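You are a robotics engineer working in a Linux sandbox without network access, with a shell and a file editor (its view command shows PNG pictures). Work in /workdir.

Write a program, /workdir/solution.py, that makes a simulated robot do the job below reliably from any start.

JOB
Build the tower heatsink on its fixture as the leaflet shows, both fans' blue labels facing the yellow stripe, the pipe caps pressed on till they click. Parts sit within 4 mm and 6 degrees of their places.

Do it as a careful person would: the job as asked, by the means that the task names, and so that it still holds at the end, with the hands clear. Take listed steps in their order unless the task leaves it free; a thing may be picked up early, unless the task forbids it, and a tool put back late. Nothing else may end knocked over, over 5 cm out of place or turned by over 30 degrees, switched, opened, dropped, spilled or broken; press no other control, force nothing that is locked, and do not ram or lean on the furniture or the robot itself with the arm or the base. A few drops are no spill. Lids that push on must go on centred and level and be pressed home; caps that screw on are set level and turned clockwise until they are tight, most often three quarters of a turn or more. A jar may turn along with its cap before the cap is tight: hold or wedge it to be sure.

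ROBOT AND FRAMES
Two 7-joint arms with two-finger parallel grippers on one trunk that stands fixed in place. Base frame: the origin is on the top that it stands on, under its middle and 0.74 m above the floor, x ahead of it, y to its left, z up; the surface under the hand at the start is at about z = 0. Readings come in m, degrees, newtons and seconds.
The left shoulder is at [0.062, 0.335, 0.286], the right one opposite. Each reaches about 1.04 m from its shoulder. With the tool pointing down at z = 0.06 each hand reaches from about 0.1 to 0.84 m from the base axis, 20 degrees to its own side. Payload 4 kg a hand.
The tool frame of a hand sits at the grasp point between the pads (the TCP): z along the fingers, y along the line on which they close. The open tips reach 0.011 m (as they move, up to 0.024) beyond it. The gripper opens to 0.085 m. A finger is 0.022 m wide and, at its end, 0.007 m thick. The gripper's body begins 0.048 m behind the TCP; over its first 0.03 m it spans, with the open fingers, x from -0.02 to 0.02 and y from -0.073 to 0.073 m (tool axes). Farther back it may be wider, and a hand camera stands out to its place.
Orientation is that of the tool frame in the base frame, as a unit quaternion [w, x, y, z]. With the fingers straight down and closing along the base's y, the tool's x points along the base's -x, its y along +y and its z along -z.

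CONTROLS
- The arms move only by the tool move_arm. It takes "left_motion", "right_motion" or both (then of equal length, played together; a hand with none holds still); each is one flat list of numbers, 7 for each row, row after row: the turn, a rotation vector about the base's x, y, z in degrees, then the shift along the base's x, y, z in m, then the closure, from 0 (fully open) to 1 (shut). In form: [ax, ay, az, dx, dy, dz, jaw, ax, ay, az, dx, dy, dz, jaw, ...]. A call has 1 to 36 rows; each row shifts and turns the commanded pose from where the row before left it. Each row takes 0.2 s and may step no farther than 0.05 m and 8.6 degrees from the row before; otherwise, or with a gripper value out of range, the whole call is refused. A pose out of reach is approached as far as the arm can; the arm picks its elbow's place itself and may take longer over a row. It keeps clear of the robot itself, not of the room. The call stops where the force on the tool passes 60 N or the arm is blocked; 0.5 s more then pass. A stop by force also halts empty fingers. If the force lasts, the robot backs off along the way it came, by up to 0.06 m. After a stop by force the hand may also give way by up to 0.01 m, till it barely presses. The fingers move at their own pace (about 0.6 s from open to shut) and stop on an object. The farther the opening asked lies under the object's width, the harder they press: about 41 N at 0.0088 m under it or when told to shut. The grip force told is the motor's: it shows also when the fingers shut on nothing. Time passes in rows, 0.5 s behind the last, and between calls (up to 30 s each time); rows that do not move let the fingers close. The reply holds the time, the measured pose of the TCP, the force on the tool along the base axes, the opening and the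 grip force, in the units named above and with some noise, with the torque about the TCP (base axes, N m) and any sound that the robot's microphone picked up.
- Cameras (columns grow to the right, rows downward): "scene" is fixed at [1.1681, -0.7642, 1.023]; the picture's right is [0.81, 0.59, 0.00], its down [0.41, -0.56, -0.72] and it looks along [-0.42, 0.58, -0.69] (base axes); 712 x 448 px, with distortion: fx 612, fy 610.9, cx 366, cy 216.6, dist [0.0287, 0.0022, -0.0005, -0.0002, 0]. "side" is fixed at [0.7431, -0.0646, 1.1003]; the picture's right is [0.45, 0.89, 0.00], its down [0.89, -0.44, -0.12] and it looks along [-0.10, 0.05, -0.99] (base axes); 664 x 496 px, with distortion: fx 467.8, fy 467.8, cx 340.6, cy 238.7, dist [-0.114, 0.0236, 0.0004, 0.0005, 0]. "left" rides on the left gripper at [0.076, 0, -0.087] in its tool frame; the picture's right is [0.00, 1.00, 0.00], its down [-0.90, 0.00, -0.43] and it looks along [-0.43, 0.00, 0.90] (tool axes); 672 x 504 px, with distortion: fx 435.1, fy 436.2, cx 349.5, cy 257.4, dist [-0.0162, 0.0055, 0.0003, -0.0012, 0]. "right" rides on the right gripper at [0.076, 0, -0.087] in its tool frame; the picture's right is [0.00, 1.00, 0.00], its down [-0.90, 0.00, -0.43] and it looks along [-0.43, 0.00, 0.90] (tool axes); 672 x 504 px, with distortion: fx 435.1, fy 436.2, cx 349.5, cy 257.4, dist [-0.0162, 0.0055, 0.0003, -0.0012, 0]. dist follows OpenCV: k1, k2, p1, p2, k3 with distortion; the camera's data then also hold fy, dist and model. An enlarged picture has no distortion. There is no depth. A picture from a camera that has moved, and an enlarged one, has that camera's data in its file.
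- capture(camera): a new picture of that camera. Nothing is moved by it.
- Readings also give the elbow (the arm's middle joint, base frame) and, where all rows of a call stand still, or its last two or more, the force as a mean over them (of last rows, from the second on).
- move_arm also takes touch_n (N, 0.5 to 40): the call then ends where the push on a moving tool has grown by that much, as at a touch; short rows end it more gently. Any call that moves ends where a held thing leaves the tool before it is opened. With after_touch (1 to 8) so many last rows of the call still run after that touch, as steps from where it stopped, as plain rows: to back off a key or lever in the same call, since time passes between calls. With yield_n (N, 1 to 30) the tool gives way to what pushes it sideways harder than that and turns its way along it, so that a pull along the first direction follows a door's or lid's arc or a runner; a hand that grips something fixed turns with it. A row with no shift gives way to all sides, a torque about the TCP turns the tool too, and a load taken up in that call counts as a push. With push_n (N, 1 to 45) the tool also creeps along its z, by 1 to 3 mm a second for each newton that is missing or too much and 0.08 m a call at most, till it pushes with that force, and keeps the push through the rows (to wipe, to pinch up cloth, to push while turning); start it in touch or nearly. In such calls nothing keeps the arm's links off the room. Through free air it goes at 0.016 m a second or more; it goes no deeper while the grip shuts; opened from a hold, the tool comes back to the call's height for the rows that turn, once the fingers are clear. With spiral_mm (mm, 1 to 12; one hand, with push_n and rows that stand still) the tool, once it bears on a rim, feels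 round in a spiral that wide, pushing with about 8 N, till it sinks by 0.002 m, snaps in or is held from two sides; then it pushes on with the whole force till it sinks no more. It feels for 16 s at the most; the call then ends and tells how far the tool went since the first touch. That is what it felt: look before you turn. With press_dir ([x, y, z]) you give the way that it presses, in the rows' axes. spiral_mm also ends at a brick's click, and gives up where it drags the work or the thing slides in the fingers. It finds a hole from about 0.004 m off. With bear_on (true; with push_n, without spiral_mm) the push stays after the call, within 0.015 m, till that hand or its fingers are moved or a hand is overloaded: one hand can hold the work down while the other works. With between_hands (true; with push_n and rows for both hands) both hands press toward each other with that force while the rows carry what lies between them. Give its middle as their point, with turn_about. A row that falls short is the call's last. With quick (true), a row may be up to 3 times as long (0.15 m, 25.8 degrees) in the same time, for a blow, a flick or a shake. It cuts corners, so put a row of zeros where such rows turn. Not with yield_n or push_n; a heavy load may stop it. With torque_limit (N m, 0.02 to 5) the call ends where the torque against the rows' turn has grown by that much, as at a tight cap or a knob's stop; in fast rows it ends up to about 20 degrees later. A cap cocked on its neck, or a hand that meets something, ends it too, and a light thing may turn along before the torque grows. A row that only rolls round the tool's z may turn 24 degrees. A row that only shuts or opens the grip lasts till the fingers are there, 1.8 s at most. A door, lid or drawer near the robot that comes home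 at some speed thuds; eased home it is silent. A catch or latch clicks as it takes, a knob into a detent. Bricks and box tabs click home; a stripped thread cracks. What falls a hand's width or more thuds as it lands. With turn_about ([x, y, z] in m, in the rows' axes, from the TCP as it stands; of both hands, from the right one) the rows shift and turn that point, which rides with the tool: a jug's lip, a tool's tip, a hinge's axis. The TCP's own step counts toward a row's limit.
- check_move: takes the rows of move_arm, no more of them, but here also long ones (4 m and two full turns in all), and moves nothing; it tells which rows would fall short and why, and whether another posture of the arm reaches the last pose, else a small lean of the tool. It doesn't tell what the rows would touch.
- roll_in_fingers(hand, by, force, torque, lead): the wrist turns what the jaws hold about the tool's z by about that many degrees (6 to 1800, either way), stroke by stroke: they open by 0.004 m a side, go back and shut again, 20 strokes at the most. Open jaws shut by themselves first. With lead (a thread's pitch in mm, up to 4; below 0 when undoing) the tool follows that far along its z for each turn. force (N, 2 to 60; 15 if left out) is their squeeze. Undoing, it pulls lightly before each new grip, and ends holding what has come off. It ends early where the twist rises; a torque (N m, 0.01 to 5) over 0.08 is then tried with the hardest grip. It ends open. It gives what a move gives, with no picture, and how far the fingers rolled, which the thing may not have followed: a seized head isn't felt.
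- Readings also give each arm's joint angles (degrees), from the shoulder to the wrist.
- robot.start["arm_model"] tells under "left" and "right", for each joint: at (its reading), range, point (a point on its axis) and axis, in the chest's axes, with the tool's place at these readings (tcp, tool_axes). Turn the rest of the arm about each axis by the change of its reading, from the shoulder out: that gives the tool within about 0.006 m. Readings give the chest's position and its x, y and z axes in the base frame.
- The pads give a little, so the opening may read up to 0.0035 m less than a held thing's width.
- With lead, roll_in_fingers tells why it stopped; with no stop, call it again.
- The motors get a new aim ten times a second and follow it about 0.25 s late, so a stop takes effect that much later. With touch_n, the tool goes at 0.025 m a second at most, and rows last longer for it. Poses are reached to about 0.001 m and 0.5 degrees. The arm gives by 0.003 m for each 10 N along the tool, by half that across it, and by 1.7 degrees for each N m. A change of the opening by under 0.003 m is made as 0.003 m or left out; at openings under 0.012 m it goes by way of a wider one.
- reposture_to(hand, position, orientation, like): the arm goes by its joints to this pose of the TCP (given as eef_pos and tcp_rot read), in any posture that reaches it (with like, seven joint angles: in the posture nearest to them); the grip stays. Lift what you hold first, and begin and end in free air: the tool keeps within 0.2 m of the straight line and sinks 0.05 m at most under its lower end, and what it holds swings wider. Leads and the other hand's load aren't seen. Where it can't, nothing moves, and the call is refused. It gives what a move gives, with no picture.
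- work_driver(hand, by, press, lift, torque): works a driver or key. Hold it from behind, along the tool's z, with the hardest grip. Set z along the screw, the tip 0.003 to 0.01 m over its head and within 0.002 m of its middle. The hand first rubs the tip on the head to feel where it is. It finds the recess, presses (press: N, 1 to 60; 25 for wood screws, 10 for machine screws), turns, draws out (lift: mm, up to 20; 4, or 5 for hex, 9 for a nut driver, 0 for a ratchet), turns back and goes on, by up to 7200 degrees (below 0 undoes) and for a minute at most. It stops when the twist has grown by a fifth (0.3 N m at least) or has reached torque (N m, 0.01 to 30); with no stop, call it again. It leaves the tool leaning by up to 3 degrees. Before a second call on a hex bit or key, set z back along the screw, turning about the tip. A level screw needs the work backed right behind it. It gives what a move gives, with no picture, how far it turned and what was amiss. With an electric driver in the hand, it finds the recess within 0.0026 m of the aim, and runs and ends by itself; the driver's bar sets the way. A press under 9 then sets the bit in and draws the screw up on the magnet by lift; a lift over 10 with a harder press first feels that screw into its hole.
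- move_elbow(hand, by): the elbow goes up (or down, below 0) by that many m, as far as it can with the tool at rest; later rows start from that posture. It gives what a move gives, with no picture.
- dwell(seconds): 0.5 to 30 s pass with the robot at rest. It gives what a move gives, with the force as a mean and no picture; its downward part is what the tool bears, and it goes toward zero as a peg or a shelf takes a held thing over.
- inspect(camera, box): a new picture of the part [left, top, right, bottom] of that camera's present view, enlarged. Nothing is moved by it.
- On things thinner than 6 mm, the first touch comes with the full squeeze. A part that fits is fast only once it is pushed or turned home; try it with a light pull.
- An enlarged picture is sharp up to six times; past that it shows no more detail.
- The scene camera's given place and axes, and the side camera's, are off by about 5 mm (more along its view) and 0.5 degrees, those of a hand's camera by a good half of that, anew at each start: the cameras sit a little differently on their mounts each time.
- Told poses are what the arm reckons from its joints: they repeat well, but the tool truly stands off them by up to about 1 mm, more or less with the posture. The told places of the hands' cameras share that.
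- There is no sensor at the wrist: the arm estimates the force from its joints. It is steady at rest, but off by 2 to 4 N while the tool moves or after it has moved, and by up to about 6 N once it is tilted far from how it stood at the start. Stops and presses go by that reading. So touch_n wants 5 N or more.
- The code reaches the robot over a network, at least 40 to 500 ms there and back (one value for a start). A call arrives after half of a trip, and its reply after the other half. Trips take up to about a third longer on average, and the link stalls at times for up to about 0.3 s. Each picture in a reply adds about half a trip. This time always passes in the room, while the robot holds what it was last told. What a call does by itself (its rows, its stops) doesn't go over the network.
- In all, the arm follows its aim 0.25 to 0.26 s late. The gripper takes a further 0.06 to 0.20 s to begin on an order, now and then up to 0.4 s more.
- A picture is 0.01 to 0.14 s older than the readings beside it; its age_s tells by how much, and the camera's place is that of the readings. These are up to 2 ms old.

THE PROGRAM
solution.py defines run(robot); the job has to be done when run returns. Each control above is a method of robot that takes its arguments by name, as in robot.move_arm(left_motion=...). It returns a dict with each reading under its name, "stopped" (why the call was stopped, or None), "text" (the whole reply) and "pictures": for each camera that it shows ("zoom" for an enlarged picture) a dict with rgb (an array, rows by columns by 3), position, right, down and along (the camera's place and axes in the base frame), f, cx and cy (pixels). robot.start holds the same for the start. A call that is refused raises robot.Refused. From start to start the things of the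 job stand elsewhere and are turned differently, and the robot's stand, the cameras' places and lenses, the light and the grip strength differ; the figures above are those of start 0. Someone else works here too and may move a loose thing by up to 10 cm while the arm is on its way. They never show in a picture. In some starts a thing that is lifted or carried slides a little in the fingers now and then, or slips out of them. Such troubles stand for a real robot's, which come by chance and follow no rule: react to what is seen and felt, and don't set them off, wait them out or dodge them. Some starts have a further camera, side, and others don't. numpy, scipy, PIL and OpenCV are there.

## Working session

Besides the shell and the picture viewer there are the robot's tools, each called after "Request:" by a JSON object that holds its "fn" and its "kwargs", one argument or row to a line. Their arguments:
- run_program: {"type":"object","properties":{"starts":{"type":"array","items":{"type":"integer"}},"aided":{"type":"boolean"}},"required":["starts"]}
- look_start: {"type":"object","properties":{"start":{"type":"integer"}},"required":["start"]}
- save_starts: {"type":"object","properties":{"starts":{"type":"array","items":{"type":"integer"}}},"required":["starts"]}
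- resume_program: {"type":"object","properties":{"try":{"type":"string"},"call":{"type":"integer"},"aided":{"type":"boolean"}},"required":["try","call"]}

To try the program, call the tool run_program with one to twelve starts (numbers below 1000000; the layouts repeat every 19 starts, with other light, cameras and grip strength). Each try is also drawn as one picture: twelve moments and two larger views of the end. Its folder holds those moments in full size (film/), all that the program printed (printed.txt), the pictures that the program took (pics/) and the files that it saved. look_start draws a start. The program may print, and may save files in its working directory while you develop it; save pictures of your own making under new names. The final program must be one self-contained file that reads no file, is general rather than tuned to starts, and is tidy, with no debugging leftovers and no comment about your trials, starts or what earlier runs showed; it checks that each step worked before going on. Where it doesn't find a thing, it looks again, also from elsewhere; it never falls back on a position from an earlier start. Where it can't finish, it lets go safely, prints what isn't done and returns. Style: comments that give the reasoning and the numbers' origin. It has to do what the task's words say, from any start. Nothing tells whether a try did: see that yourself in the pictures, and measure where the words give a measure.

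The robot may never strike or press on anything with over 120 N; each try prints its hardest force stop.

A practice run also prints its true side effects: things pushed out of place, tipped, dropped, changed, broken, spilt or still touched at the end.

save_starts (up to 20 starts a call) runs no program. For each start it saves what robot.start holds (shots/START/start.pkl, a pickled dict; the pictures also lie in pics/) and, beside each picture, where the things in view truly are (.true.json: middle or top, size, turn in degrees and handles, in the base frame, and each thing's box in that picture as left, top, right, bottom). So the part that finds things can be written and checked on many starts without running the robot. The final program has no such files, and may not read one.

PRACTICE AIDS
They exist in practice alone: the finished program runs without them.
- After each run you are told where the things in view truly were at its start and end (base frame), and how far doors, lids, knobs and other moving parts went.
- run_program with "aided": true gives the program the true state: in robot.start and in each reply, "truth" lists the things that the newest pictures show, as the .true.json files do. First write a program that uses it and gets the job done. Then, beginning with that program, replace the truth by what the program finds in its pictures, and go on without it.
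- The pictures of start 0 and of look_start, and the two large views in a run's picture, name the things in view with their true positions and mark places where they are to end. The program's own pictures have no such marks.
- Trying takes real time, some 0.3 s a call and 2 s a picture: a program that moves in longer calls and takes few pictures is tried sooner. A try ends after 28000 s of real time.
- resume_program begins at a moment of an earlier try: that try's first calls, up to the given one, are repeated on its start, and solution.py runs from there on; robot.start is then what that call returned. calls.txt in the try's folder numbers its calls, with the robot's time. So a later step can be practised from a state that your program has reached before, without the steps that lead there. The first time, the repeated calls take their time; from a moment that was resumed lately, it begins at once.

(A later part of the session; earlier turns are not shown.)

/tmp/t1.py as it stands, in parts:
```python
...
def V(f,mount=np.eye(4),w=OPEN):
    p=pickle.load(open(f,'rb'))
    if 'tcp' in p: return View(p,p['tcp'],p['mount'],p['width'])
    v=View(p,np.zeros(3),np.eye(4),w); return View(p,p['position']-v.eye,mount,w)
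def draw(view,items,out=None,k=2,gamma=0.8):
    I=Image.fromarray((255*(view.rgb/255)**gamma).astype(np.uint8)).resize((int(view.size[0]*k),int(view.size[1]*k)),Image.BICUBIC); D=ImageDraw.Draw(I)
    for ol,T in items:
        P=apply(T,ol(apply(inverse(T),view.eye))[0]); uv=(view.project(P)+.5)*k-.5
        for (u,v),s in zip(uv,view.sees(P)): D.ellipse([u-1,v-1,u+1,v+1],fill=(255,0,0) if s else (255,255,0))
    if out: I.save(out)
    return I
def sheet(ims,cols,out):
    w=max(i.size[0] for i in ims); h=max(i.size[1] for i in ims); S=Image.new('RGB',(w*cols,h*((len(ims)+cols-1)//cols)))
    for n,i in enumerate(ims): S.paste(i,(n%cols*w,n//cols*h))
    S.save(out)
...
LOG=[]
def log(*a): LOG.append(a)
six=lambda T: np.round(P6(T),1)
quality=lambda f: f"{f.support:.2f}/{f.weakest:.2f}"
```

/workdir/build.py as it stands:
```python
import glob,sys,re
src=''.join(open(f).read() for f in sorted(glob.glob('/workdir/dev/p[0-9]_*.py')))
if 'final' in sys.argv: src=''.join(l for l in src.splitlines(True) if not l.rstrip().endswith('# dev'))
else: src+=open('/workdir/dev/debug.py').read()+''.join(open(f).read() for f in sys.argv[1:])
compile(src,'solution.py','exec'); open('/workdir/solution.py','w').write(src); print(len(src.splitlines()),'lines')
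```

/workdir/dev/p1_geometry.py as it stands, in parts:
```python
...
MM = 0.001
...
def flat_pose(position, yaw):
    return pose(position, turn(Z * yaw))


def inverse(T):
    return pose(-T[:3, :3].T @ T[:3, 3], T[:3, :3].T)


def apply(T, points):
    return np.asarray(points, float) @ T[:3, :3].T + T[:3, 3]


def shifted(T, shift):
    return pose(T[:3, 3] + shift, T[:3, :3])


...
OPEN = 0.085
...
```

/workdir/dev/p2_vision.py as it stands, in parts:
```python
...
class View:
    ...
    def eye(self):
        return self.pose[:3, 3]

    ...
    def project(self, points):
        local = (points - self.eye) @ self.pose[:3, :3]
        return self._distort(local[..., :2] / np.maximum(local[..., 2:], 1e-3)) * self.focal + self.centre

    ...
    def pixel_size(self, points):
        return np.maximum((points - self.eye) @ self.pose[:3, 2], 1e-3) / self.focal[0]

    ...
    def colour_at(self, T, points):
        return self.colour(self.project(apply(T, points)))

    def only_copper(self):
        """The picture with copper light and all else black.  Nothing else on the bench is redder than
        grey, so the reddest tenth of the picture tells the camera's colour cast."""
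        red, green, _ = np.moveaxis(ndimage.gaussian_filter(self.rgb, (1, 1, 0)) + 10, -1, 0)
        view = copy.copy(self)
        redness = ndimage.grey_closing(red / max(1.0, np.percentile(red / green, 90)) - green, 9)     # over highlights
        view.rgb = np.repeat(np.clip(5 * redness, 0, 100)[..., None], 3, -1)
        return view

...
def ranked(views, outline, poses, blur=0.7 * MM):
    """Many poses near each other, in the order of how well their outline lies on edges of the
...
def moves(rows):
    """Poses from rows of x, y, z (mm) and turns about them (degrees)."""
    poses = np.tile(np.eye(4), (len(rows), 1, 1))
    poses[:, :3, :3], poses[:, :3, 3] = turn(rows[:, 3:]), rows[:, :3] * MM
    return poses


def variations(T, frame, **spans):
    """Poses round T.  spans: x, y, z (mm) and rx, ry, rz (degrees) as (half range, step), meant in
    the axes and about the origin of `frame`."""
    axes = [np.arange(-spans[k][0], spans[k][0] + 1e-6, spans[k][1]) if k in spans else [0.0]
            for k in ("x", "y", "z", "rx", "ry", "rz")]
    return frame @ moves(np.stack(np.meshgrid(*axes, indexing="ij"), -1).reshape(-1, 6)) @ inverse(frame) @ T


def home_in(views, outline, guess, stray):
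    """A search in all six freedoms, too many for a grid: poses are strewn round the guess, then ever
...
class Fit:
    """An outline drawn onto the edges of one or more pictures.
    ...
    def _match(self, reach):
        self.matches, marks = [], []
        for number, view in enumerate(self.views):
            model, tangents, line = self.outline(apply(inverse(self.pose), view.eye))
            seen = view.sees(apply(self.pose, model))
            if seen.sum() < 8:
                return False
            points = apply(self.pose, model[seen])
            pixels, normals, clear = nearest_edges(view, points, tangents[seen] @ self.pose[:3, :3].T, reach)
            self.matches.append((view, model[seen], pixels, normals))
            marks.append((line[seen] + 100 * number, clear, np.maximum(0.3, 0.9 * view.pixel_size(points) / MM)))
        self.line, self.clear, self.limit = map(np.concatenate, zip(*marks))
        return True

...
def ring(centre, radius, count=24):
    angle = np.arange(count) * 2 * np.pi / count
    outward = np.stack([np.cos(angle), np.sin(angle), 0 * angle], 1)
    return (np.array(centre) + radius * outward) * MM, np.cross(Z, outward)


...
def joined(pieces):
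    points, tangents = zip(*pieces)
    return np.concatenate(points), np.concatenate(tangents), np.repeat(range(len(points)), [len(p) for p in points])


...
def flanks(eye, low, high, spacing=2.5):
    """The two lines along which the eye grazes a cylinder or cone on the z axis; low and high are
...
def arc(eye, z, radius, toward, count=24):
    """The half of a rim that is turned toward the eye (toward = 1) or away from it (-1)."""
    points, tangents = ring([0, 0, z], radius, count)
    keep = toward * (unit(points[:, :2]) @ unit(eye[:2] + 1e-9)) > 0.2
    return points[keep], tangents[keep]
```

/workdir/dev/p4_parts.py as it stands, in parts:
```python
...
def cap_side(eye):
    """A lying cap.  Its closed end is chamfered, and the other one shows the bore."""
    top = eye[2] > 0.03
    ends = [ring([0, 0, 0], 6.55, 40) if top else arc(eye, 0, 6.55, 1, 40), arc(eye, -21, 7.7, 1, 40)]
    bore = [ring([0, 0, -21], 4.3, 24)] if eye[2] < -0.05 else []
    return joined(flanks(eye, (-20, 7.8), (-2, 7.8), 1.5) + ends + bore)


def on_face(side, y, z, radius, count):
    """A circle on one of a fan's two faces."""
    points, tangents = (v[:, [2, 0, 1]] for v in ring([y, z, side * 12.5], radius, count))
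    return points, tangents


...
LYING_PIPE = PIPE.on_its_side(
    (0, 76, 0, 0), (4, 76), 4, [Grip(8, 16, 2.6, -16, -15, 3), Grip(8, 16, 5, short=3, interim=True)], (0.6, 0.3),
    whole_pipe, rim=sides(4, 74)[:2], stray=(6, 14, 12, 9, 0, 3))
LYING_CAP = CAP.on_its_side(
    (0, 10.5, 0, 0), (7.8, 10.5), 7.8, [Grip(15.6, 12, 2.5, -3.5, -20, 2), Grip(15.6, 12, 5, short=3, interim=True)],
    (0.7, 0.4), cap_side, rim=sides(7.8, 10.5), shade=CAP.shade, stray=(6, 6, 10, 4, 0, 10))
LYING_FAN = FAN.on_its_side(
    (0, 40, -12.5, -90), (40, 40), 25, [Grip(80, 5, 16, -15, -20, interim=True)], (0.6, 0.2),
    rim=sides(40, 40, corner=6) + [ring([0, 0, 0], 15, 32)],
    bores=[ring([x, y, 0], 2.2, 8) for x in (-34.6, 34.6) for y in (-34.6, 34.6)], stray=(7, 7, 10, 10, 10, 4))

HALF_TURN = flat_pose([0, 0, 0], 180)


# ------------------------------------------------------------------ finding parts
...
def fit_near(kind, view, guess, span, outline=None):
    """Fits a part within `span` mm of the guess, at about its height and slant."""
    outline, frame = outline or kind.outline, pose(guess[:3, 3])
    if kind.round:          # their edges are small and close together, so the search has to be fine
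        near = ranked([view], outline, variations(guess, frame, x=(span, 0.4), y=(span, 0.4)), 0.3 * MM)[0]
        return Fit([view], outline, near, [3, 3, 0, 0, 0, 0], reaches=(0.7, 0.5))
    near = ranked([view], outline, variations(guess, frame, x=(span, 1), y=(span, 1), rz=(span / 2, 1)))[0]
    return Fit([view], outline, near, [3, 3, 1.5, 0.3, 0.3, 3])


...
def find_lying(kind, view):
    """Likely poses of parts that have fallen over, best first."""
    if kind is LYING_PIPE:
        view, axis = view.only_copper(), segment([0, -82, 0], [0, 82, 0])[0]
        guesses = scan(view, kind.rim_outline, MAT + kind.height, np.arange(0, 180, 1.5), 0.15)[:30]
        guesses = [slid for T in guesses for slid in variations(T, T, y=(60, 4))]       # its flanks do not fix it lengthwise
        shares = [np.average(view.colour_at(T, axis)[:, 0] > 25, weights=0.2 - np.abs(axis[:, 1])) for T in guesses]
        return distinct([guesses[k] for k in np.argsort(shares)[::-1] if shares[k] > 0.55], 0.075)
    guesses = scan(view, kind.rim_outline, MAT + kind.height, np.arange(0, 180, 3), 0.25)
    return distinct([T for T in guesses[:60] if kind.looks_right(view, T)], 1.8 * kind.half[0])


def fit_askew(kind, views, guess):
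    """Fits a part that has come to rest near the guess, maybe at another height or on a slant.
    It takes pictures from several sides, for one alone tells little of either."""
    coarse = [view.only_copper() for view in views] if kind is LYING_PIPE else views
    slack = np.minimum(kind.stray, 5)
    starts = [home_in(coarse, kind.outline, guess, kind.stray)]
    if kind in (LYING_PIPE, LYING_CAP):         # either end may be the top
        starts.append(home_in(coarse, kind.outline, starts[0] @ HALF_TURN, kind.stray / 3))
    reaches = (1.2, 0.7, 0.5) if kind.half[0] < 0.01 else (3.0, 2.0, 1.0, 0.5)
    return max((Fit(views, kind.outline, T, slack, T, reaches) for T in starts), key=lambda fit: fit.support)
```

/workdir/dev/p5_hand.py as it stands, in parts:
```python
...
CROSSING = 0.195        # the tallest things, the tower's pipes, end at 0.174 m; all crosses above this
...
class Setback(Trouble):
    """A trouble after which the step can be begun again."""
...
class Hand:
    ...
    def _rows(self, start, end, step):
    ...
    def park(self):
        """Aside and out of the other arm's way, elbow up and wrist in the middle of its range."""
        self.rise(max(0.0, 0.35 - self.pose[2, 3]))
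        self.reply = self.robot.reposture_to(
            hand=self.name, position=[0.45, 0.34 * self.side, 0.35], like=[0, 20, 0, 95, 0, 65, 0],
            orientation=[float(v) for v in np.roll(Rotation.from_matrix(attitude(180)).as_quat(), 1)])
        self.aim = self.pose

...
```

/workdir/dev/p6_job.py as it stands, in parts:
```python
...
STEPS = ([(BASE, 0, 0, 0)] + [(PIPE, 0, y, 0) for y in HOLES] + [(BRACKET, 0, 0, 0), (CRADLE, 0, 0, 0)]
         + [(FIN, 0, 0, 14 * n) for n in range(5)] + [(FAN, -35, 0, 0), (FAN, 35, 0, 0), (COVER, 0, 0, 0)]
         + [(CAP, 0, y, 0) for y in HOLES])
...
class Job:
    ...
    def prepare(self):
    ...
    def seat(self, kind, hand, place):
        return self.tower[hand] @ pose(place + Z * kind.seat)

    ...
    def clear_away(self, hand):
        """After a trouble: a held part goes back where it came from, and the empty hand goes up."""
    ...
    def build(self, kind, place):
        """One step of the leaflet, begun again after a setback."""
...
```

```bash
cd /workdir; for r in 021_start6 022_start13 023_start7 024_start2; do echo $r; grep  "^askew" runs/$r/log.txt | sed 's/  */ /g; s/askew //' | awk '{print}' | cut -c1-150; grep "out of reach" runs/$r/log.txt | sed 's/d \[.*w / /' | cut -c7-190 | awk 'NR%2==1'; done
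```

```text
021_start6
heat pipe True [ 552.6 -226.3 10. 0. 0. 154.5] 3 [ 551.9 -222.5 32.5 1.3 -0.3 -25.8] q 0.65/0.56 #4
heat pipe True [ 511.4 -438.8 10. 0. 0. 177. ] 3 [ 509.3 -446.5 -4.6 6.8 -0.1 -5. ] q 0.21/0.00 #7
heat pipe True [ 456.4 -267.6 10. 0. 0. 15. ] 3 [ 463.7 -293.1 10.6 1.4 0.2 14.3] q 0.22/0.00 #10
pipe cap False [ 559. -391.3 27. 0. 0. 0. ] 3 [ 559.7 -391.1 26.7 0. 0. 0. ] q 0.88/1.00 #13
pipe cap True [ 616.2 -366. 13.8 0. 0. 0. ] 3 [ 618.8 -370.5 6.5 -8.9 -0.7 -0.6] q 0.41/0.23 #16
pipe cap True [ 461.2 -219.7 13.8 0. 0. 99. ] 3 [ 461.4 -219.6 13.2 1.4 1.4 95.9] q 0.97/1.00 #19
pipe cap True [622.4 130.3 13.8 0. 0. 0. ] 3 [ 624.4 137.8 10.6 -0. -2.6 -179.9] q 0.62/0.71 #22
pipe cap True [ 563.7 -297.2 13.8 0. 0. 108. ] 3 [ 564.1 -298.1 12.6 1.1 1.5 107.5] q 0.79/0.89 #25
pipe cap True [ 614.9 -414.7 13.8 0. 0. 0. ] 3 [ 618.4 -417.2 6. 1.2 -20.2 176.2] q 0.40/0.29 #28
spring bracket False [ 507.7 -196.5 17.2 0. 0. -0.9] 3 [ 508.3 -196.1 16.5 0.6 0.4 -1. ] q 0.81/0.62 #31
fan False [498.1 109.9 85.7 0. -0. 7.1] 3 [498.2 113.8 91.5 -26.8 2.1 7.8] q 0.50/0.26 #35
fan False [475.6 195. 86.1 -0. 0. 0.4] 3 [470.3 186.2 78.7 -4.4 4.2 -0.2] q 0.30/0.04 #38
fan False [538.1 194.8 86. 0. -0. -0.3] 3 [542.4 192.1 88.2 10.6 3.7 -0.1] q 0.31/0.07 #41
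fan True [498.5 377.9 31. 0. 0. 21. ] 3 [498.9 374.4 40.9 0. 0. 21. ] q 0.76/0.50 #44
fan True [569.8 159.1 31. 0. 0. 0. ] 3 [569. 178. 19.5 -1.3 1.4 0.3] q 0.28/0.00 #47
fin pack False [433.3 190.2 20.7 0. 0. 0. ] 3 [432.8 190.2 20.1 0.1 0.1 -0.1] q 1.00/1.00 #50
fin pack False [581.3 189.9 20.9 -0. -0. -0. ] 3 [580.8 190.1 20.1 0. 0.1 -0. ] q 1.00/1.00 #53
fin pack False [434.5 146.2 19.9 0. 0. 2. ] 3 [433. 168.1 20. -0. 0.1 -0. ] q 0.64/0.12 #56
fin pack False [507.1 145.9 19.4 -0. 0. -0.1] 3 [506.9 168.1 19.9 0. 0.1 0.1] q 0.52/0.12 #59
mv r 711.3 [599.4 118.4 224.5]  31: joint 4 at its end (1 is at the shoulder); short by 0.013 m and 4.0 degrees)']
mv r 713.1 [599.7 124.5 223.5]  1: joint 4 at its end (1 is at the shoulder); short by 0.005 m and 1.0 degrees)']
mv r 715.5 [601.9 122.3 230.4]  4: joint 4 at its end (1 is at the shoulder); short by 0.005 m and 4.0 degrees)']
mv r 717.8 [603.3 120.9 238.7]  2: joint 4 at its end (1 is at the shoulder); short by 0.011 m and 0.0 degrees)']
mv r 726.0 [614.7  90.3 228.6]  10: joint 4 at its end (1 is at the shoulder); short by 0.002 m and 4.0 degrees)']
022_start13
heat pipe True [ 610.2 -323.8 10. 0. 0. 91.5] 3 [ 612. -322.4 8.7 0.4 -0.4 -88.7] q 0.23/0.03 #4
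heat pipe True [ 519. -490.8 10. 0. 0. 0. ] 3 [ 514.5 -501.3 -19.2 -1.6 0.2 -6.2] q 0.21/0.03 #7
pipe cap False [563. 15.7 27. 0. 0. 0. ] 3 [563.9 22. 17.5 0. 0. 0. ] q 0.33/0.30 #10
pipe cap False [ 408.4 -245.1 27. 0. 0. 0. ] 3 [ 420.6 -250.4 44. 0. 0. 0. ] q 0.42/0.30 #13
pipe cap True [ 411.2 -245.9 13.8 0. 0. 60. ] 3 [ 415.3 -246.8 41.2 13.5 7.8 60.5] q 0.88/1.00 #16
pipe cap True [ 622.4 -413.4 13.8 0. 0. 3. ] 3 [ 623.7 -416.8 4.4 1.3 -24.4 -177.9] q 0.40/0.29 #19
pipe cap True [ 622.4 -463.4 13.8 0. 0. 0. ] 3 [ 624.1 -463.6 5.5 -0.6 -21.3 176.6] q 0.37/0.35 #22
pipe cap True [ 608.7 -302.2 13.8 0. 0. 54. ] 3 [ 606.2 -299.8 12.6 1.4 0.7 54.8] q 0.94/1.00 #25
pipe cap True [623.7 77.8 13.8 0. 0. 177. ] 3 [624.8 86. 5.9 -9.5 0.9 0.6] q 0.43/0.18 #28
spring bracket False [ 447.1 -234.8 17.2 0. -0. 60.6] 3 [ 448.2 -235.8 29.3 7. 13.3 61.4] q 0.84/0.73 #31
fan False [538.2 143.4 85.9 0. -0. -0.6] 3 [543.3 140.3 95.8 -0.8 19.3 -0.7] q 0.20/0.00 #35
fan True [628.5 275. 31. 0. 0. 51. ] 3 [628.5 272.5 34. 4.2 9.3 50.6] q 0.86/0.75 #38
fan True [569.7 110. 31. 0. 0. 0. ] 3 [569. 128.4 20. -0.4 0. -0.7] q 0.28/0.00 #41
fin pack False [581.6 140.8 20.4 0. -0. 0.3] 3 [581.2 140.1 20.1 -0.1 0.1 0. ] q 1.00/1.00 #44
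fin pack False [443.8 111.5 19.9 0. 0. 17.2] 3 [443.2 111. 20. 0. 0.1 17.2] q 0.93/1.00 #47
mv r 787.8 [620.2  92.7 224. ]  33: joint 4 at its end (1 is at the shoulder); short by 0.005 m and 2.0 degrees)']
mv r 793.4 [618.   99.1 232.6]  2: joint 4 at its end (1 is at the shoulder); short by 0.011 m and 0.0 degrees)']
mv r 801.3 [629.4  91.9 228.2]  5: joint 4 at its end (1 is at the shoulder); short by 0.006 m and 6.0 degrees)']
023_start7
heat pipe True [ 568. -155.9 10. 0. 0. 174. ] 3 [ 567.9 -150.1 20.6 0.1 0. -6. ] q 0.42/0.18 #4
heat pipe True [ 561.8 -233.7 10. 0. 0. 3. ] 3 [ 559.5 -190.2 31.4 0. -0.1 2.4] q 0.38/0.22 #7
heat pipe True [ 571.4 -462.3 10. 0. 0. 0. ] 3 [ 566.7 -443.6 13.8 -7.7 -0.1 -4.5] q 0.07/0.00 #10
pipe cap False [ 635.6 -329.2 27. 0. 0. 0. ] 3 [ 635.1 -330. 27.2 0. 0. 0. ] q 0.90/1.00 #13
pipe cap False [ 599.6 -235.7 27. 0. 0. 0. ] 3 [ 599.4 -236.2 27.4 0. 0. 0. ] q 1.00/1.00 #16
pipe cap True [ 672.4 -411.2 13.8 0. 0. 0. ] 3 [ 673.8 -413.8 4.9 13.4 -0.4 -0.4] q 0.38/0.15 #19
pipe cap True [ 672.4 -361.2 13.8 0. 0. 0. ] 3 [ 673.8 -366.3 5.5 0.3 -17.2 -176.5] q 0.36/0.20 #22
pipe cap True [669.9 141.3 13.8 0. 0. 171. ] 3 [672.9 143.8 18.9 13.6 -1.3 -3.2] q 0.48/0.39 #25
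pipe cap True [577.4 37.6 13.8 0. 0. 0. ] 3 [570.9 31.3 14.5 -0.1 -9.4 179.7] q 0.31/0.06 #28
pipe cap True [ 626.1 -227.4 13.8 0. 0. 0. ] 3 [ 623.6 -225.3 27.2 10.9 0.4 -0.8] q 0.31/0.12 #31
fan False [540.2 340.3 86.1 -0. -0. 0.2] 3 [538.1 353.7 97.9 3.9 -0.4 -2.4] q 0.18/0.00 #35
fan True [435.5 174.5 31. 0. 0. 51. ] 3 [438.2 175.5 45. 0.1 -0. 52.1] q 0.87/0.75 #38
fan True [524.2 -51.7 31. 0. 0. 0. ] 3 [521.5 -38. 17.6 -0.4 -0.3 0. ] q 0.23/0.00 #41
fin pack False [475.6 205.6 20.3 0. -0. 175.2] 3 [475.3 204.9 20.7 0.1 -0.1 175. ] q 0.72/0.44 #44
fin pack False [407. 206.3 20.3 0. -0. 178.5] 3 [406.7 205.8 20.6 -0.1 0.1 179. ] q 0.63/0.33 #47
fin pack False [628.4 158.9 19.9 0. -0. -0.4] 3 [628.4 180.6 20.3 -0. 0.2 -0. ] q 0.61/0.08 #50
fin pack False [578.7 115.9 20.2 -0. 0. 109.1] 3 [577.8 118.2 33.3 1.2 -1.7 109.6] q 1.00/1.00 #53
mv r 1154.6 [669.8   8.5 224.6]  26: joint 4 at its end (1 is at the shoulder); short by 0.02 m and 6.0 degrees)']
mv r 1160.1 [666.5  17.3 232.9]  2: joint 4 at its end (1 is at the shoulder); short by 0.011 m and 0.0 degrees)']
mv r 1162.8 [666.6  23.3 231.5]  1: joint 4 at its end (1 is at the shoulder); short by 0.003 m and 1.0 degrees)']
mv r 1166.3 [665.   26.3 237.8]  6: joint 4 at its end (1 is at the shoulder); short by 0.003 m and 4.0 degrees)']
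mv r 1172.5 [661.9  31.1 241.9]  1: joint 4 at its end (1 is at the shoulder); short by 0.003 m and 0.0 degrees)']
024_start2
heat pipe True [ 520. -477.1 10. 0. 0. 178.5] 3 [ 513.9 -497.2 -0.5 0.6 -0.1 -5.6] q 0.20/0.03 #4
heat pipe True [ 526.7 -165.2 10. 0. 0. 169.5] 3 [ 527.6 -158.1 21.8 0.2 2.2 169. ] q 0.28/0.11 #7
pipe cap False [ 585.9 -379.6 27. 0. 0. 0. ] 3 [ 585.9 -379.7 26.3 0. 0. 0. ] q 0.83/1.00 #10
pipe cap False [ 563.3 -125.4 27. 0. 0. 0. ] 3 [ 562.9 -121.7 16.2 0. 0. 0. ] q 0.19/0.10 #13
pipe cap True [ 622. -412.5 13.8 0. 0. 0. ] 3 [ 623.8 -416.3 4.4 0.2 -21.9 -178.1] q 0.48/0.31 #16
pipe cap True [ 622. -462.5 13.8 0. 0. 0. ] 3 [ 624. -463.5 5.4 12.6 -0.2 -0.4] q 0.41/0.23 #19
pipe cap True [622. 77.5 13.8 0. 0. 0. ] 3 [ 624.2 87.2 7.8 -0.5 -18.3 -178.3] q 0.62/0.69 #22
pipe cap True [ 549.5 -117.5 13.8 0. 0. 174. ] 3 [ 549.5 -117. 18.4 -1.6 -16.2 -175.6] q 0.37/0.24 #25
pipe cap True [ 520.7 -120. 13.8 0. 0. 87. ] 3 [ 518.9 -120.2 16.6 8.5 8.9 84.5] q 0.34/0.31 #28
spring bracket False [ 510. -244.1 16.2 -0. -0. -0.3] 3 [ 509.5 -244.2 16.3 -0.2 0.4 -0.3] q 0.71/0.50 #31
fan False [528.4 190.2 86.3 0. -0. -1.2] 3 [527.1 187.1 99.3 -0.1 0. -1.5] q 0.88/0.93 #35
fan False [561.1 277.5 86. -0. 0. -0.6] 3 [566.8 278.2 83.1 -11. 1.9 0.2] q 0.21/0.04 #38
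fan False [475.8 132.9 86. -0. -0. -0. ] 3 [471. 133.1 63.7 -1.5 1.8 0.4] q 0.25/0.00 #41
fan True [569.2 109.9 31. 0. 0. 0. ] 3 [576. 105.3 6. -0.4 -0. 0.2] q 0.25/0.00 #44
fan True [445.4 109.9 31. 0. 0. 0. ] 3 [447.2 128.4 20.2 -0.7 -9.6 0.6] q 0.22/0.00 #47
fin pack False [507.4 140.3 20.6 -0. -0. -0.1] 3 [507.1 140.4 20.3 0. 0.1 0.2] q 0.78/0.59 #50
fin pack False [366.7 160.4 19.7 -0. -0. 138.6] 3 [368.9 160.2 27.7 -10.8 -3.9 136.8] q 0.96/1.00 #53
fin pack False [506.4 94.9 19.9 0. 0. 177.9] 3 [ 507.1 96.3 20.4 0.1 -0.2 -179.8] q 0.44/0.06 #56
mv r 735.3 [620.3  94.4 223. ]  34: joint 4 at its end (1 is at the shoulder); short by 0.004 m and 1.0 degrees)']
mv r 737.8 [619.  102.5 222.5]  1: joint 4 at its end (1 is at the shoulder); short by 0.012 m and 3.0 degrees)']
mv r 742.9 [624.8  97.1 228.9]  6: joint 4 at its end (1 is at the shoulder); short by 0.003 m and 3.0 degrees)']
mv r 746.9 [629.   91.2 237.4]  2: joint 4 at its end (1 is at the shoulder); short by 0.011 m and 0.0 degrees)']
```

```bash
cd /workdir; cat > /tmp/t22.py <<'E'
exec(open('/tmp/t1.py').read())
C=[('021_start6',2,[551.9,-222.5,32.5,1.3,-0.3,-25.8]),('022_start13',2,[612,-322.4,10,0.4,-0.4,-88.7]),('023_start7',2,[567.9,-150.1,20.6,0.1,0,-6]),('024_start2',5,[527.6,-158.1,21.8,0.2,2.2,169])]
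if __name__=='__main__':
  ims=[]
  for r,n,p in C:
    T=moves(np.array([p],float))[0]
    v=V(f'/workdir/runs/{r}/v{n+1:03d}.pkl')
    I=draw(v,[(LYING_PIPE.outline,T)],k=5)
    for y in (0.06,-0.06):
        u=(v.project(apply(T,[0,y,0]))+.5)*5
        ims.append(I.crop((int(u[0]-190),int(u[1]-190),int(u[0]+190),int(u[1]+190))))
    prof=v.colour_at(T,np.array([[x*1e-3,-0.01,0] for x in np.arange(-6,6.1,1)]))
    print(r,np.round(prof).astype(int).T)
  sheet(ims,4,'/tmp/a.png')
E
python3 /tmp/t22.py
```

```text
021_start6 [[ 57  72 127 181 249 245 204 149 112  92  75  77  76]
 [ 67  70  91 130 209 202 149 104  80  69  70  89  89]
 [ 79  78  72  96 166 159 110  77  59  56  72 106 108]]
022_start13 [[ 97  99 125 171 239 255 254 252 255 218 138  92  95]
 [ 81  77  76  83 143 208 200 178 186 125  81  73  80]
 [ 76  72  61  50  88 140 132 112 121  78  62  68  79]]
023_start7 [[ 33  78 156 227 255 255 255 210 152 118  93  82  97]
 [ 15  44  97 170 249 255 234 150  99  79  73  80 100]
 [ 14  32  68 131 222 242 199 112  72  61  71  87 110]]
024_start2 [[ 68  77  77 107 138 204 246 242 243 187 135  97  87]
 [110 115  85  86  95 153 230 238 217 132 115 135 135]
 [ 98 101  62  59  66 118 209 231 190  95  89 122 122]]
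```

View /tmp/a.png

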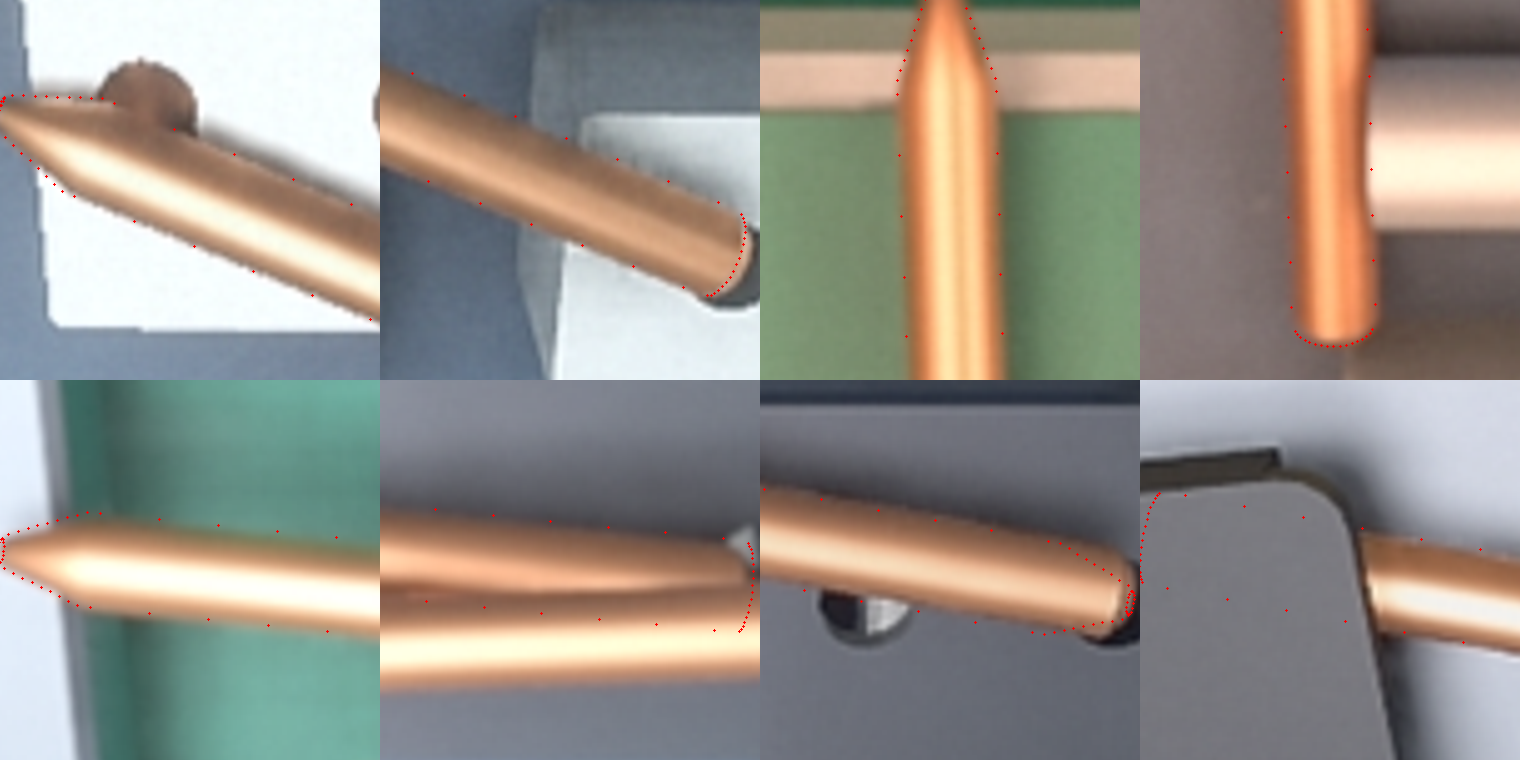

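```bash
cd /workdir; python3 - <<'E'
s=open('dev/p2_vision.py').read()
s=s.replace('''        redness = ndimage.grey_closing(red / max(1.0, np.percentile(red / green, 90)) - green, 9)     # over highlights
''','''        redness = red / max(1.0, np.percentile(red / green, 90)) - green
        redness = ndimage.grey_closing(redness, int(0.006 * self.focal[0] / self.eye[2]) | 1)      # fills highlights
''')
s=s.replace('''            marks.append((line[seen] + 100 * number, clear, np.maximum(0.3, 0.9 * view.pixel_size(points) / MM)))''','''            limit = np.maximum(0.6 * reach, 0.9 * view.pixel_size(points)) / MM
            marks.append((line[seen] + 100 * number, clear, limit))''')
open('dev/p2_vision.py','w').write(s)
s=open('dev/p4_parts.py').read()
s=s.replace('''    near = ranked([view], outline, variations(guess, frame, x=(span, 1), y=(span, 1), rz=(span / 2, 1)))[0]
    return Fit([view], outline, near, [3, 3, 1.5, 0.3, 0.3, 3])
''','''    if kind is LYING_PIPE:
        return Fit([view.only_copper()], outline, guess, [2, 2, 0.5, 0.3, 0, 2], guess, SOFT)
    near = ranked([view], outline, variations(guess, frame, x=(span, 1), y=(span, 1), rz=(span / 2, 1)))[0]
    return Fit([view], outline, near, [3, 3, 1.5, 0.3, 0.3, 3])
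''')
a=s.index("    coarse = [view.only_copper()")
s=s[:a]+'''    reaches = (1.2, 0.7, 0.5) if kind.half[0] < 0.01 else (3.0, 2.0, 1.0, 0.5)
    if kind is LYING_PIPE:
        views, reaches = [view.only_copper() for view in views], SOFT
    starts = [home_in(views, kind.outline, guess, kind.stray)]
    if kind in (LYING_PIPE, LYING_CAP):         # either end may be the top
        starts.append(home_in(views, kind.outline, starts[0] @ HALF_TURN, kind.stray / 3))
    fits = [Fit(views, kind.outline, T, np.minimum(kind.stray, 5), T, reaches) for T in starts]
    log("ends", [quality(f) for f in fits])  # dev
    return max(fits, key=lambda fit: fit.support)
'''
s=s.replace('''HALF_TURN = flat_pose([0, 0, 0], 180)
''','''HALF_TURN = flat_pose([0, 0, 0], 180)
SOFT = (3.0, 2.0, 1.5)      # reaches for a lying pipe: it mirrors the ground, and only its colour has an edge
''')
open('dev/p4_parts.py','w').write(s)
E
cat > /tmp/t23.py <<'E'
exec(open('/tmp/t1.py').read())
import ast,re
want=sys.argv[1]; ims=[]
for r in ('021_start6','022_start13','023_start7','024_start2'):
    for l in open(f'/workdir/runs/{r}/log.txt'):
        m=re.match(r'STUDY (.*) (True|False) (\d+) (\d+) (\[.*\])',l)
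        if m and m.group(1)==want and m.group(2)=='True':
            kind={'heat pipe':LYING_PIPE,'pipe cap':LYING_CAP,'fan':LYING_FAN}[want]
            vs=[V(f'/workdir/runs/{r}/v{n:03d}.pkl') for n in range(int(m.group(3)),int(m.group(4))+1)]
            T=moves(np.array([ast.literal_eval(m.group(5))]))[0]
            t=time.time(); f=fit_askew(kind,vs,T); print(r,m.group(3),six(f.pose),quality(f),LOG[-1][1],'%.1fs'%(time.time()-t))
            if f.support>0.5:
                for v in vs:
                    I=draw(v,[(kind.outline,f.pose)],k=1)
                    ims.append(I.crop((206,122,466,382)) if kind is LYING_CAP else I.resize((448,336)))
sheet(ims,6 if want=='pipe cap' else 3,'/tmp/a.png')
E
python3 /tmp/t23.py "heat pipe"; python3 /tmp/t23.py "pipe cap"
```

```text
021_start6 2 [ 551.8 -222.6   32.5    1.2   -0.3  -25.9] 0.92/0.90 ['0.64/0.33', '0.92/0.90'] 2.8s
021_start6 5 [ 509.1 -444.3    2.5    9.4   -0.3   -4.3] 0.31/0.00 ['0.25/0.00', '0.31/0.00'] 2.7s
021_start6 8 [ 464.2 -294.6   10.5    2.1    0.3   14.3] 0.47/0.06 ['0.47/0.06', '0.25/0.00'] 2.7s
022_start13 2 [ 612.  -322.4    9.8   -0.     0.   -88.6] 0.95/1.00 ['0.58/0.22', '0.95/1.00'] 2.7s
022_start13 5 [ 514.4 -500.6  -19.2   -1.1   -0.4   -6.1] 0.32/0.00 ['0.32/0.00', '0.17/0.00'] 2.7s
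023_start7 2 [ 567.8 -150.2   20.9   -0.1   -0.1   -6. ] 0.75/0.38 ['0.39/0.11', '0.75/0.38'] 2.8s
023_start7 5 [ 558.9 -177.7   31.5   -0.     0.2 -177.5] 0.46/0.33 ['0.40/0.24', '0.46/0.33'] 2.7s
023_start7 8 [ 563.4 -444.2   20.1  -13.6   -0.5   -6.7] 0.19/0.00 ['0.19/0.00', '0.10/0.00'] 2.9s
024_start2 2 [ 514.5 -491.    17.4    7.2    0.1   -5.3] 0.33/0.06 ['0.24/0.00', '0.33/0.06'] 2.9s
024_start2 5 [ 527.4 -158.6   21.2    0.2    1.5  168.9] 0.58/0.44 ['0.58/0.44', '0.45/0.00'] 3.0s
021_start6 14 [ 618.8 -370.5    6.4   -9.2   -0.3   -0.4] 0.42/0.23 ['0.42/0.23', '0.36/0.23'] 4.0s
021_start6 17 [ 461.4 -219.6   13.2    1.3    1.5   95.8] 0.97/1.00 ['0.97/1.00', '0.82/0.92'] 3.9s
021_start6 20 [624.3 136.5   5.7  14.2   0.2  -0.1] 0.38/0.12 ['0.38/0.12', '0.31/0.12'] 4.1s
021_start6 23 [ 564.1 -298.1   12.6    1.     1.6  107.5] 0.79/0.89 ['0.79/0.89', '0.77/0.92'] 4.4s
021_start6 26 [ 618.2 -418.4    5.8   14.4    0.6   -1.4] 0.41/0.18 ['0.41/0.18', '0.37/0.22'] 5.1s
022_start13 14 [ 415.3 -246.8   41.1   14.2    7.7   60.2] 0.88/1.00 ['0.88/1.00', '0.65/0.72'] 5.4s
022_start13 17 [ 623.9 -418.     5.6    9.6    0.2   -1.9] 0.36/0.28 ['0.36/0.28', '0.28/0.15'] 5.3s
022_start13 20 [ 623.9 -464.7    5.5   15.2    0.3   -0.5] 0.37/0.12 ['0.37/0.12', '0.34/0.12'] 5.4s
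022_start13 23 [ 606.2 -299.8   12.6    1.5    0.8   54.8] 0.94/1.00 ['0.94/1.00', '0.73/0.69'] 4.8s
022_start13 26 [624.8  86.2   5.3  -5.7   0.7  -0.4] 0.42/0.23 ['0.38/0.21', '0.42/0.23'] 4.0s
023_start7 17 [ 673.8 -413.9    5.8   13.2   -0.5   -0.4] 0.39/0.18 ['0.39/0.18', '0.37/0.12'] 4.0s
023_start7 20 [ 674.  -366.3    5.1    0.5  -25.9 -177.6] 0.38/0.29 ['0.35/0.18', '0.38/0.29'] 4.0s
023_start7 23 [672.1 144.8  13.8  -1.1 -15.1 177. ] 0.68/0.76 ['0.68/0.76', '0.63/0.65'] 4.0s
023_start7 26 [ 570.9   31.6   14.4   -0.5    9.9 -179.7] 0.30/0.17 ['0.30/0.00', '0.30/0.17'] 4.0s
023_start7 29 [ 623.6 -225.5   27.6   10.2    0.3   -0.7] 0.31/0.12 ['0.31/0.12', '0.28/0.08'] 4.1s
024_start2 14 [ 623.8 -416.6    4.7   -0.   -17.4 -178. ] 0.39/0.15 ['0.35/0.21', '0.39/0.15'] 4.1s
024_start2 17 [ 624.  -463.2    5.7    9.    -0.3   -0.5] 0.43/0.23 ['0.43/0.23', '0.40/0.23'] 4.2s
024_start2 20 [ 624.2   87.3    7.7   -0.4   -8.6 -179.6] 0.62/0.59 ['0.55/0.35', '0.62/0.59'] 4.2s
024_start2 23 [ 549.7 -117.2   18.8    0.7   14.6  179.2] 0.38/0.24 ['0.38/0.24', '0.32/0.12'] 4.3s
024_start2 26 [ 518.6 -120.5   16.1    9.5    9.7   85.6] 0.33/0.31 ['0.33/0.31', '0.22/0.00'] 4.3s
```

View /tmp/a.png

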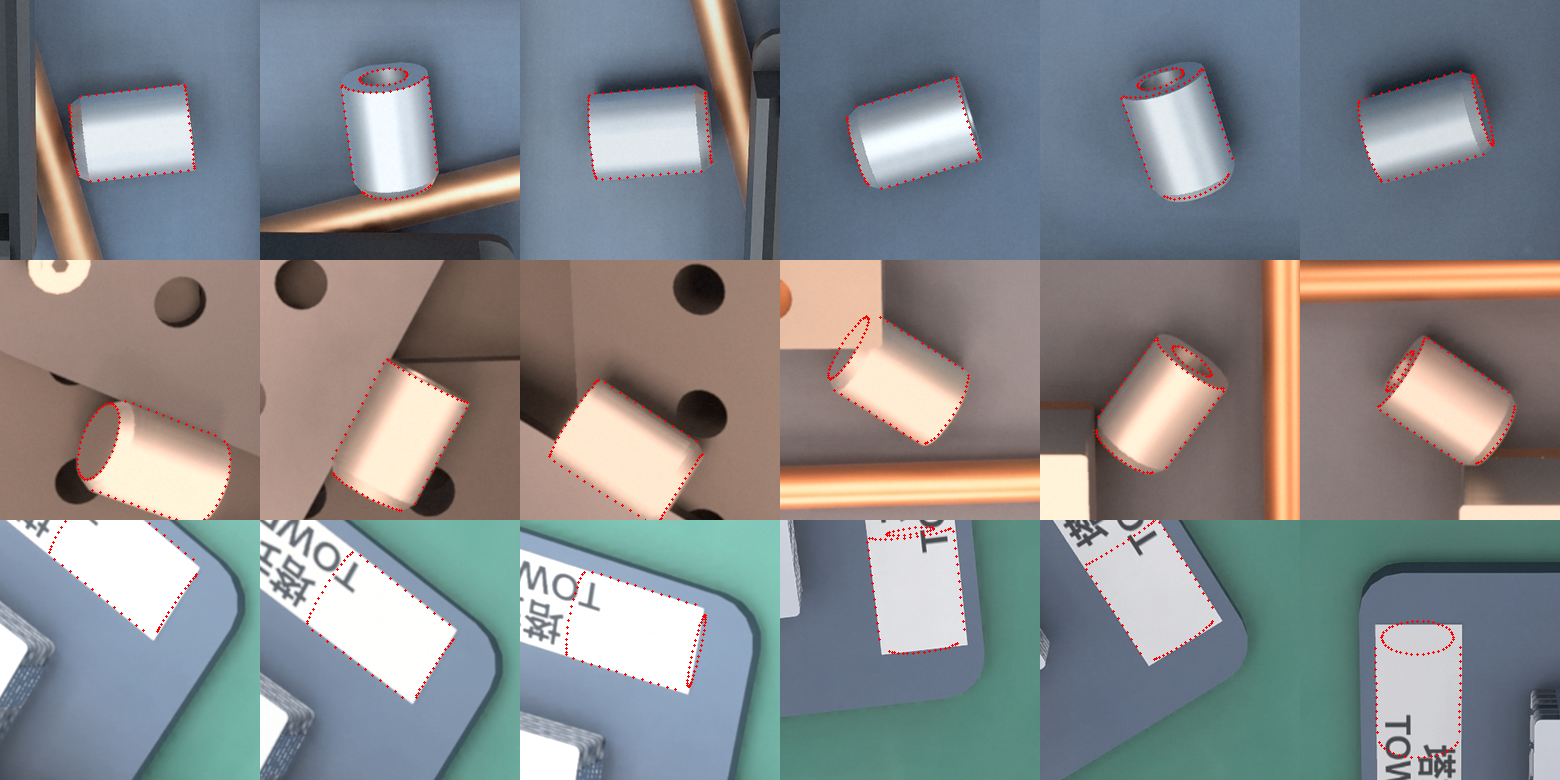

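```bash
cd /workdir; python3 - <<'E'
s=open('dev/p4_parts.py').read()
a=s.index("    top = eye[2] > 0.03"); b=s.index("def on_face(")
s=s[:a]+'''    top = ring([0, 0, 0], 6.55, 40) if eye[2] > 0.03 else arc(eye, 0, 6.55, 1, 40)
    bore = [ring([0, 0, -21], 4.3, 24), arc(eye, -21, 7.7, -1, 40)] if eye[2] < -0.05 else []
    return joined(flanks(eye, (-20, 7.8), (-2, 7.8), 1.5) + [top, arc(eye, -2, 7.8, 1, 40), arc(eye, -21, 7.7, 1, 40)] + bore)


'''+s[b:]
open('dev/p4_parts.py','w').write(s)
E
python3 /tmp/t23.py "pipe cap" | awk '{ if ($0 ~ /\] 0\.[5-9]|\] 1\./) print}'
cat > dev/inject.py <<'E'

def drop(job, hand, place, share):
    load, kind = hand.load, hand.load.kind
    target = shifted(job.seat(kind, hand, place), Z * 0.1) @ inverse(load.held)
    level = CROSSING + load.hang
    here = hand.pose
    a, b = shifted(here, Z * (level - here[2, 3])), shifted(target, Z * (level - target[2, 3]))
    rows = hand._rows(here, a, None) + hand._rows(a, b, None)
    k = int(share * len(rows))
    rows = rows[:k + 4][:36]
    jaw = 1 - min(OPEN, load.grip.width + 0.012) / OPEN
    motion = [float(v) for i, row in enumerate(rows) for v in (*row, 1.0 if i < k else jaw)]
    hand.reply = hand.robot.move_arm(**{f"{hand.name}_motion": motion})
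    hand.load = None; hand.aim = hand.pose
    log("DROP", kind.name, round(share, 2), "from", six(load.origin)[:3], "at", six(hand.pose)[:3], hand.reply["text"].partition("heard:")[2][:20])
    raise Setback("dropped on purpose")

def run(robot):
    job = Job(robot); job.prepare()
    rng = np.random.default_rng(int(abs(robot.start["left_eef_pos"][0]) * 1e4) + SEED)
    plan = {k: rng.uniform(*PLAN[k]) for k in PLAN}
    put = Job.put
    def put2(self, hand, place):
        if self.done in plan:
            drop(self, hand, place, plan.pop(self.done))
        put(self, hand, place)
    Job.put = put2
    for kind, *place in STEPS[:LAST]:
        log("----", kind.name, place, job.active.reply["time"], job)
        try:
            job.build(kind, np.array(place) * MM)
        except Trouble as t:
            log("FAILED", t); print("FAILED", job.done, t); job.clear_away(job.active)
        job.done += 1
    job.clear_away(job.active); job.active.park()
E
echo 'SEED=0; LAST=5; PLAN={3:(0.3,0.6)}' > /tmp/plan.py; python3 build.py /tmp/plan.py dev/inject.py
```

```text
021_start6 17 [ 461.4 -219.6   13.2    1.2    1.6   95.8] 0.97/1.00 ['0.97/1.00', '0.85/1.00'] 5.3s
021_start6 23 [ 564.1 -298.3   13.5    1.1    1.6  107.5] 0.82/0.83 ['0.82/0.83', '0.58/0.21'] 4.3s
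022_start13 14 [ 415.3 -246.8   41.1   14.6    7.7   60.3] 0.83/0.94 ['0.83/0.94', '0.53/0.29'] 4.5s
022_start13 23 [ 606.2 -299.8   12.6    1.5    0.7   54.8] 0.91/0.92 ['0.91/0.92', '0.73/0.82'] 4.6s
023_start7 23 [672.4 144.4  16.2  12.9  -0.7  -2.9] 0.54/0.35 ['0.50/0.24', '0.54/0.35'] 4.2s
024_start2 20 [624.2  88.    7.7   2.8  -0.   -0. ] 0.51/0.18 ['0.51/0.18', '0.43/0.18'] 4.1s
1449 lines
```

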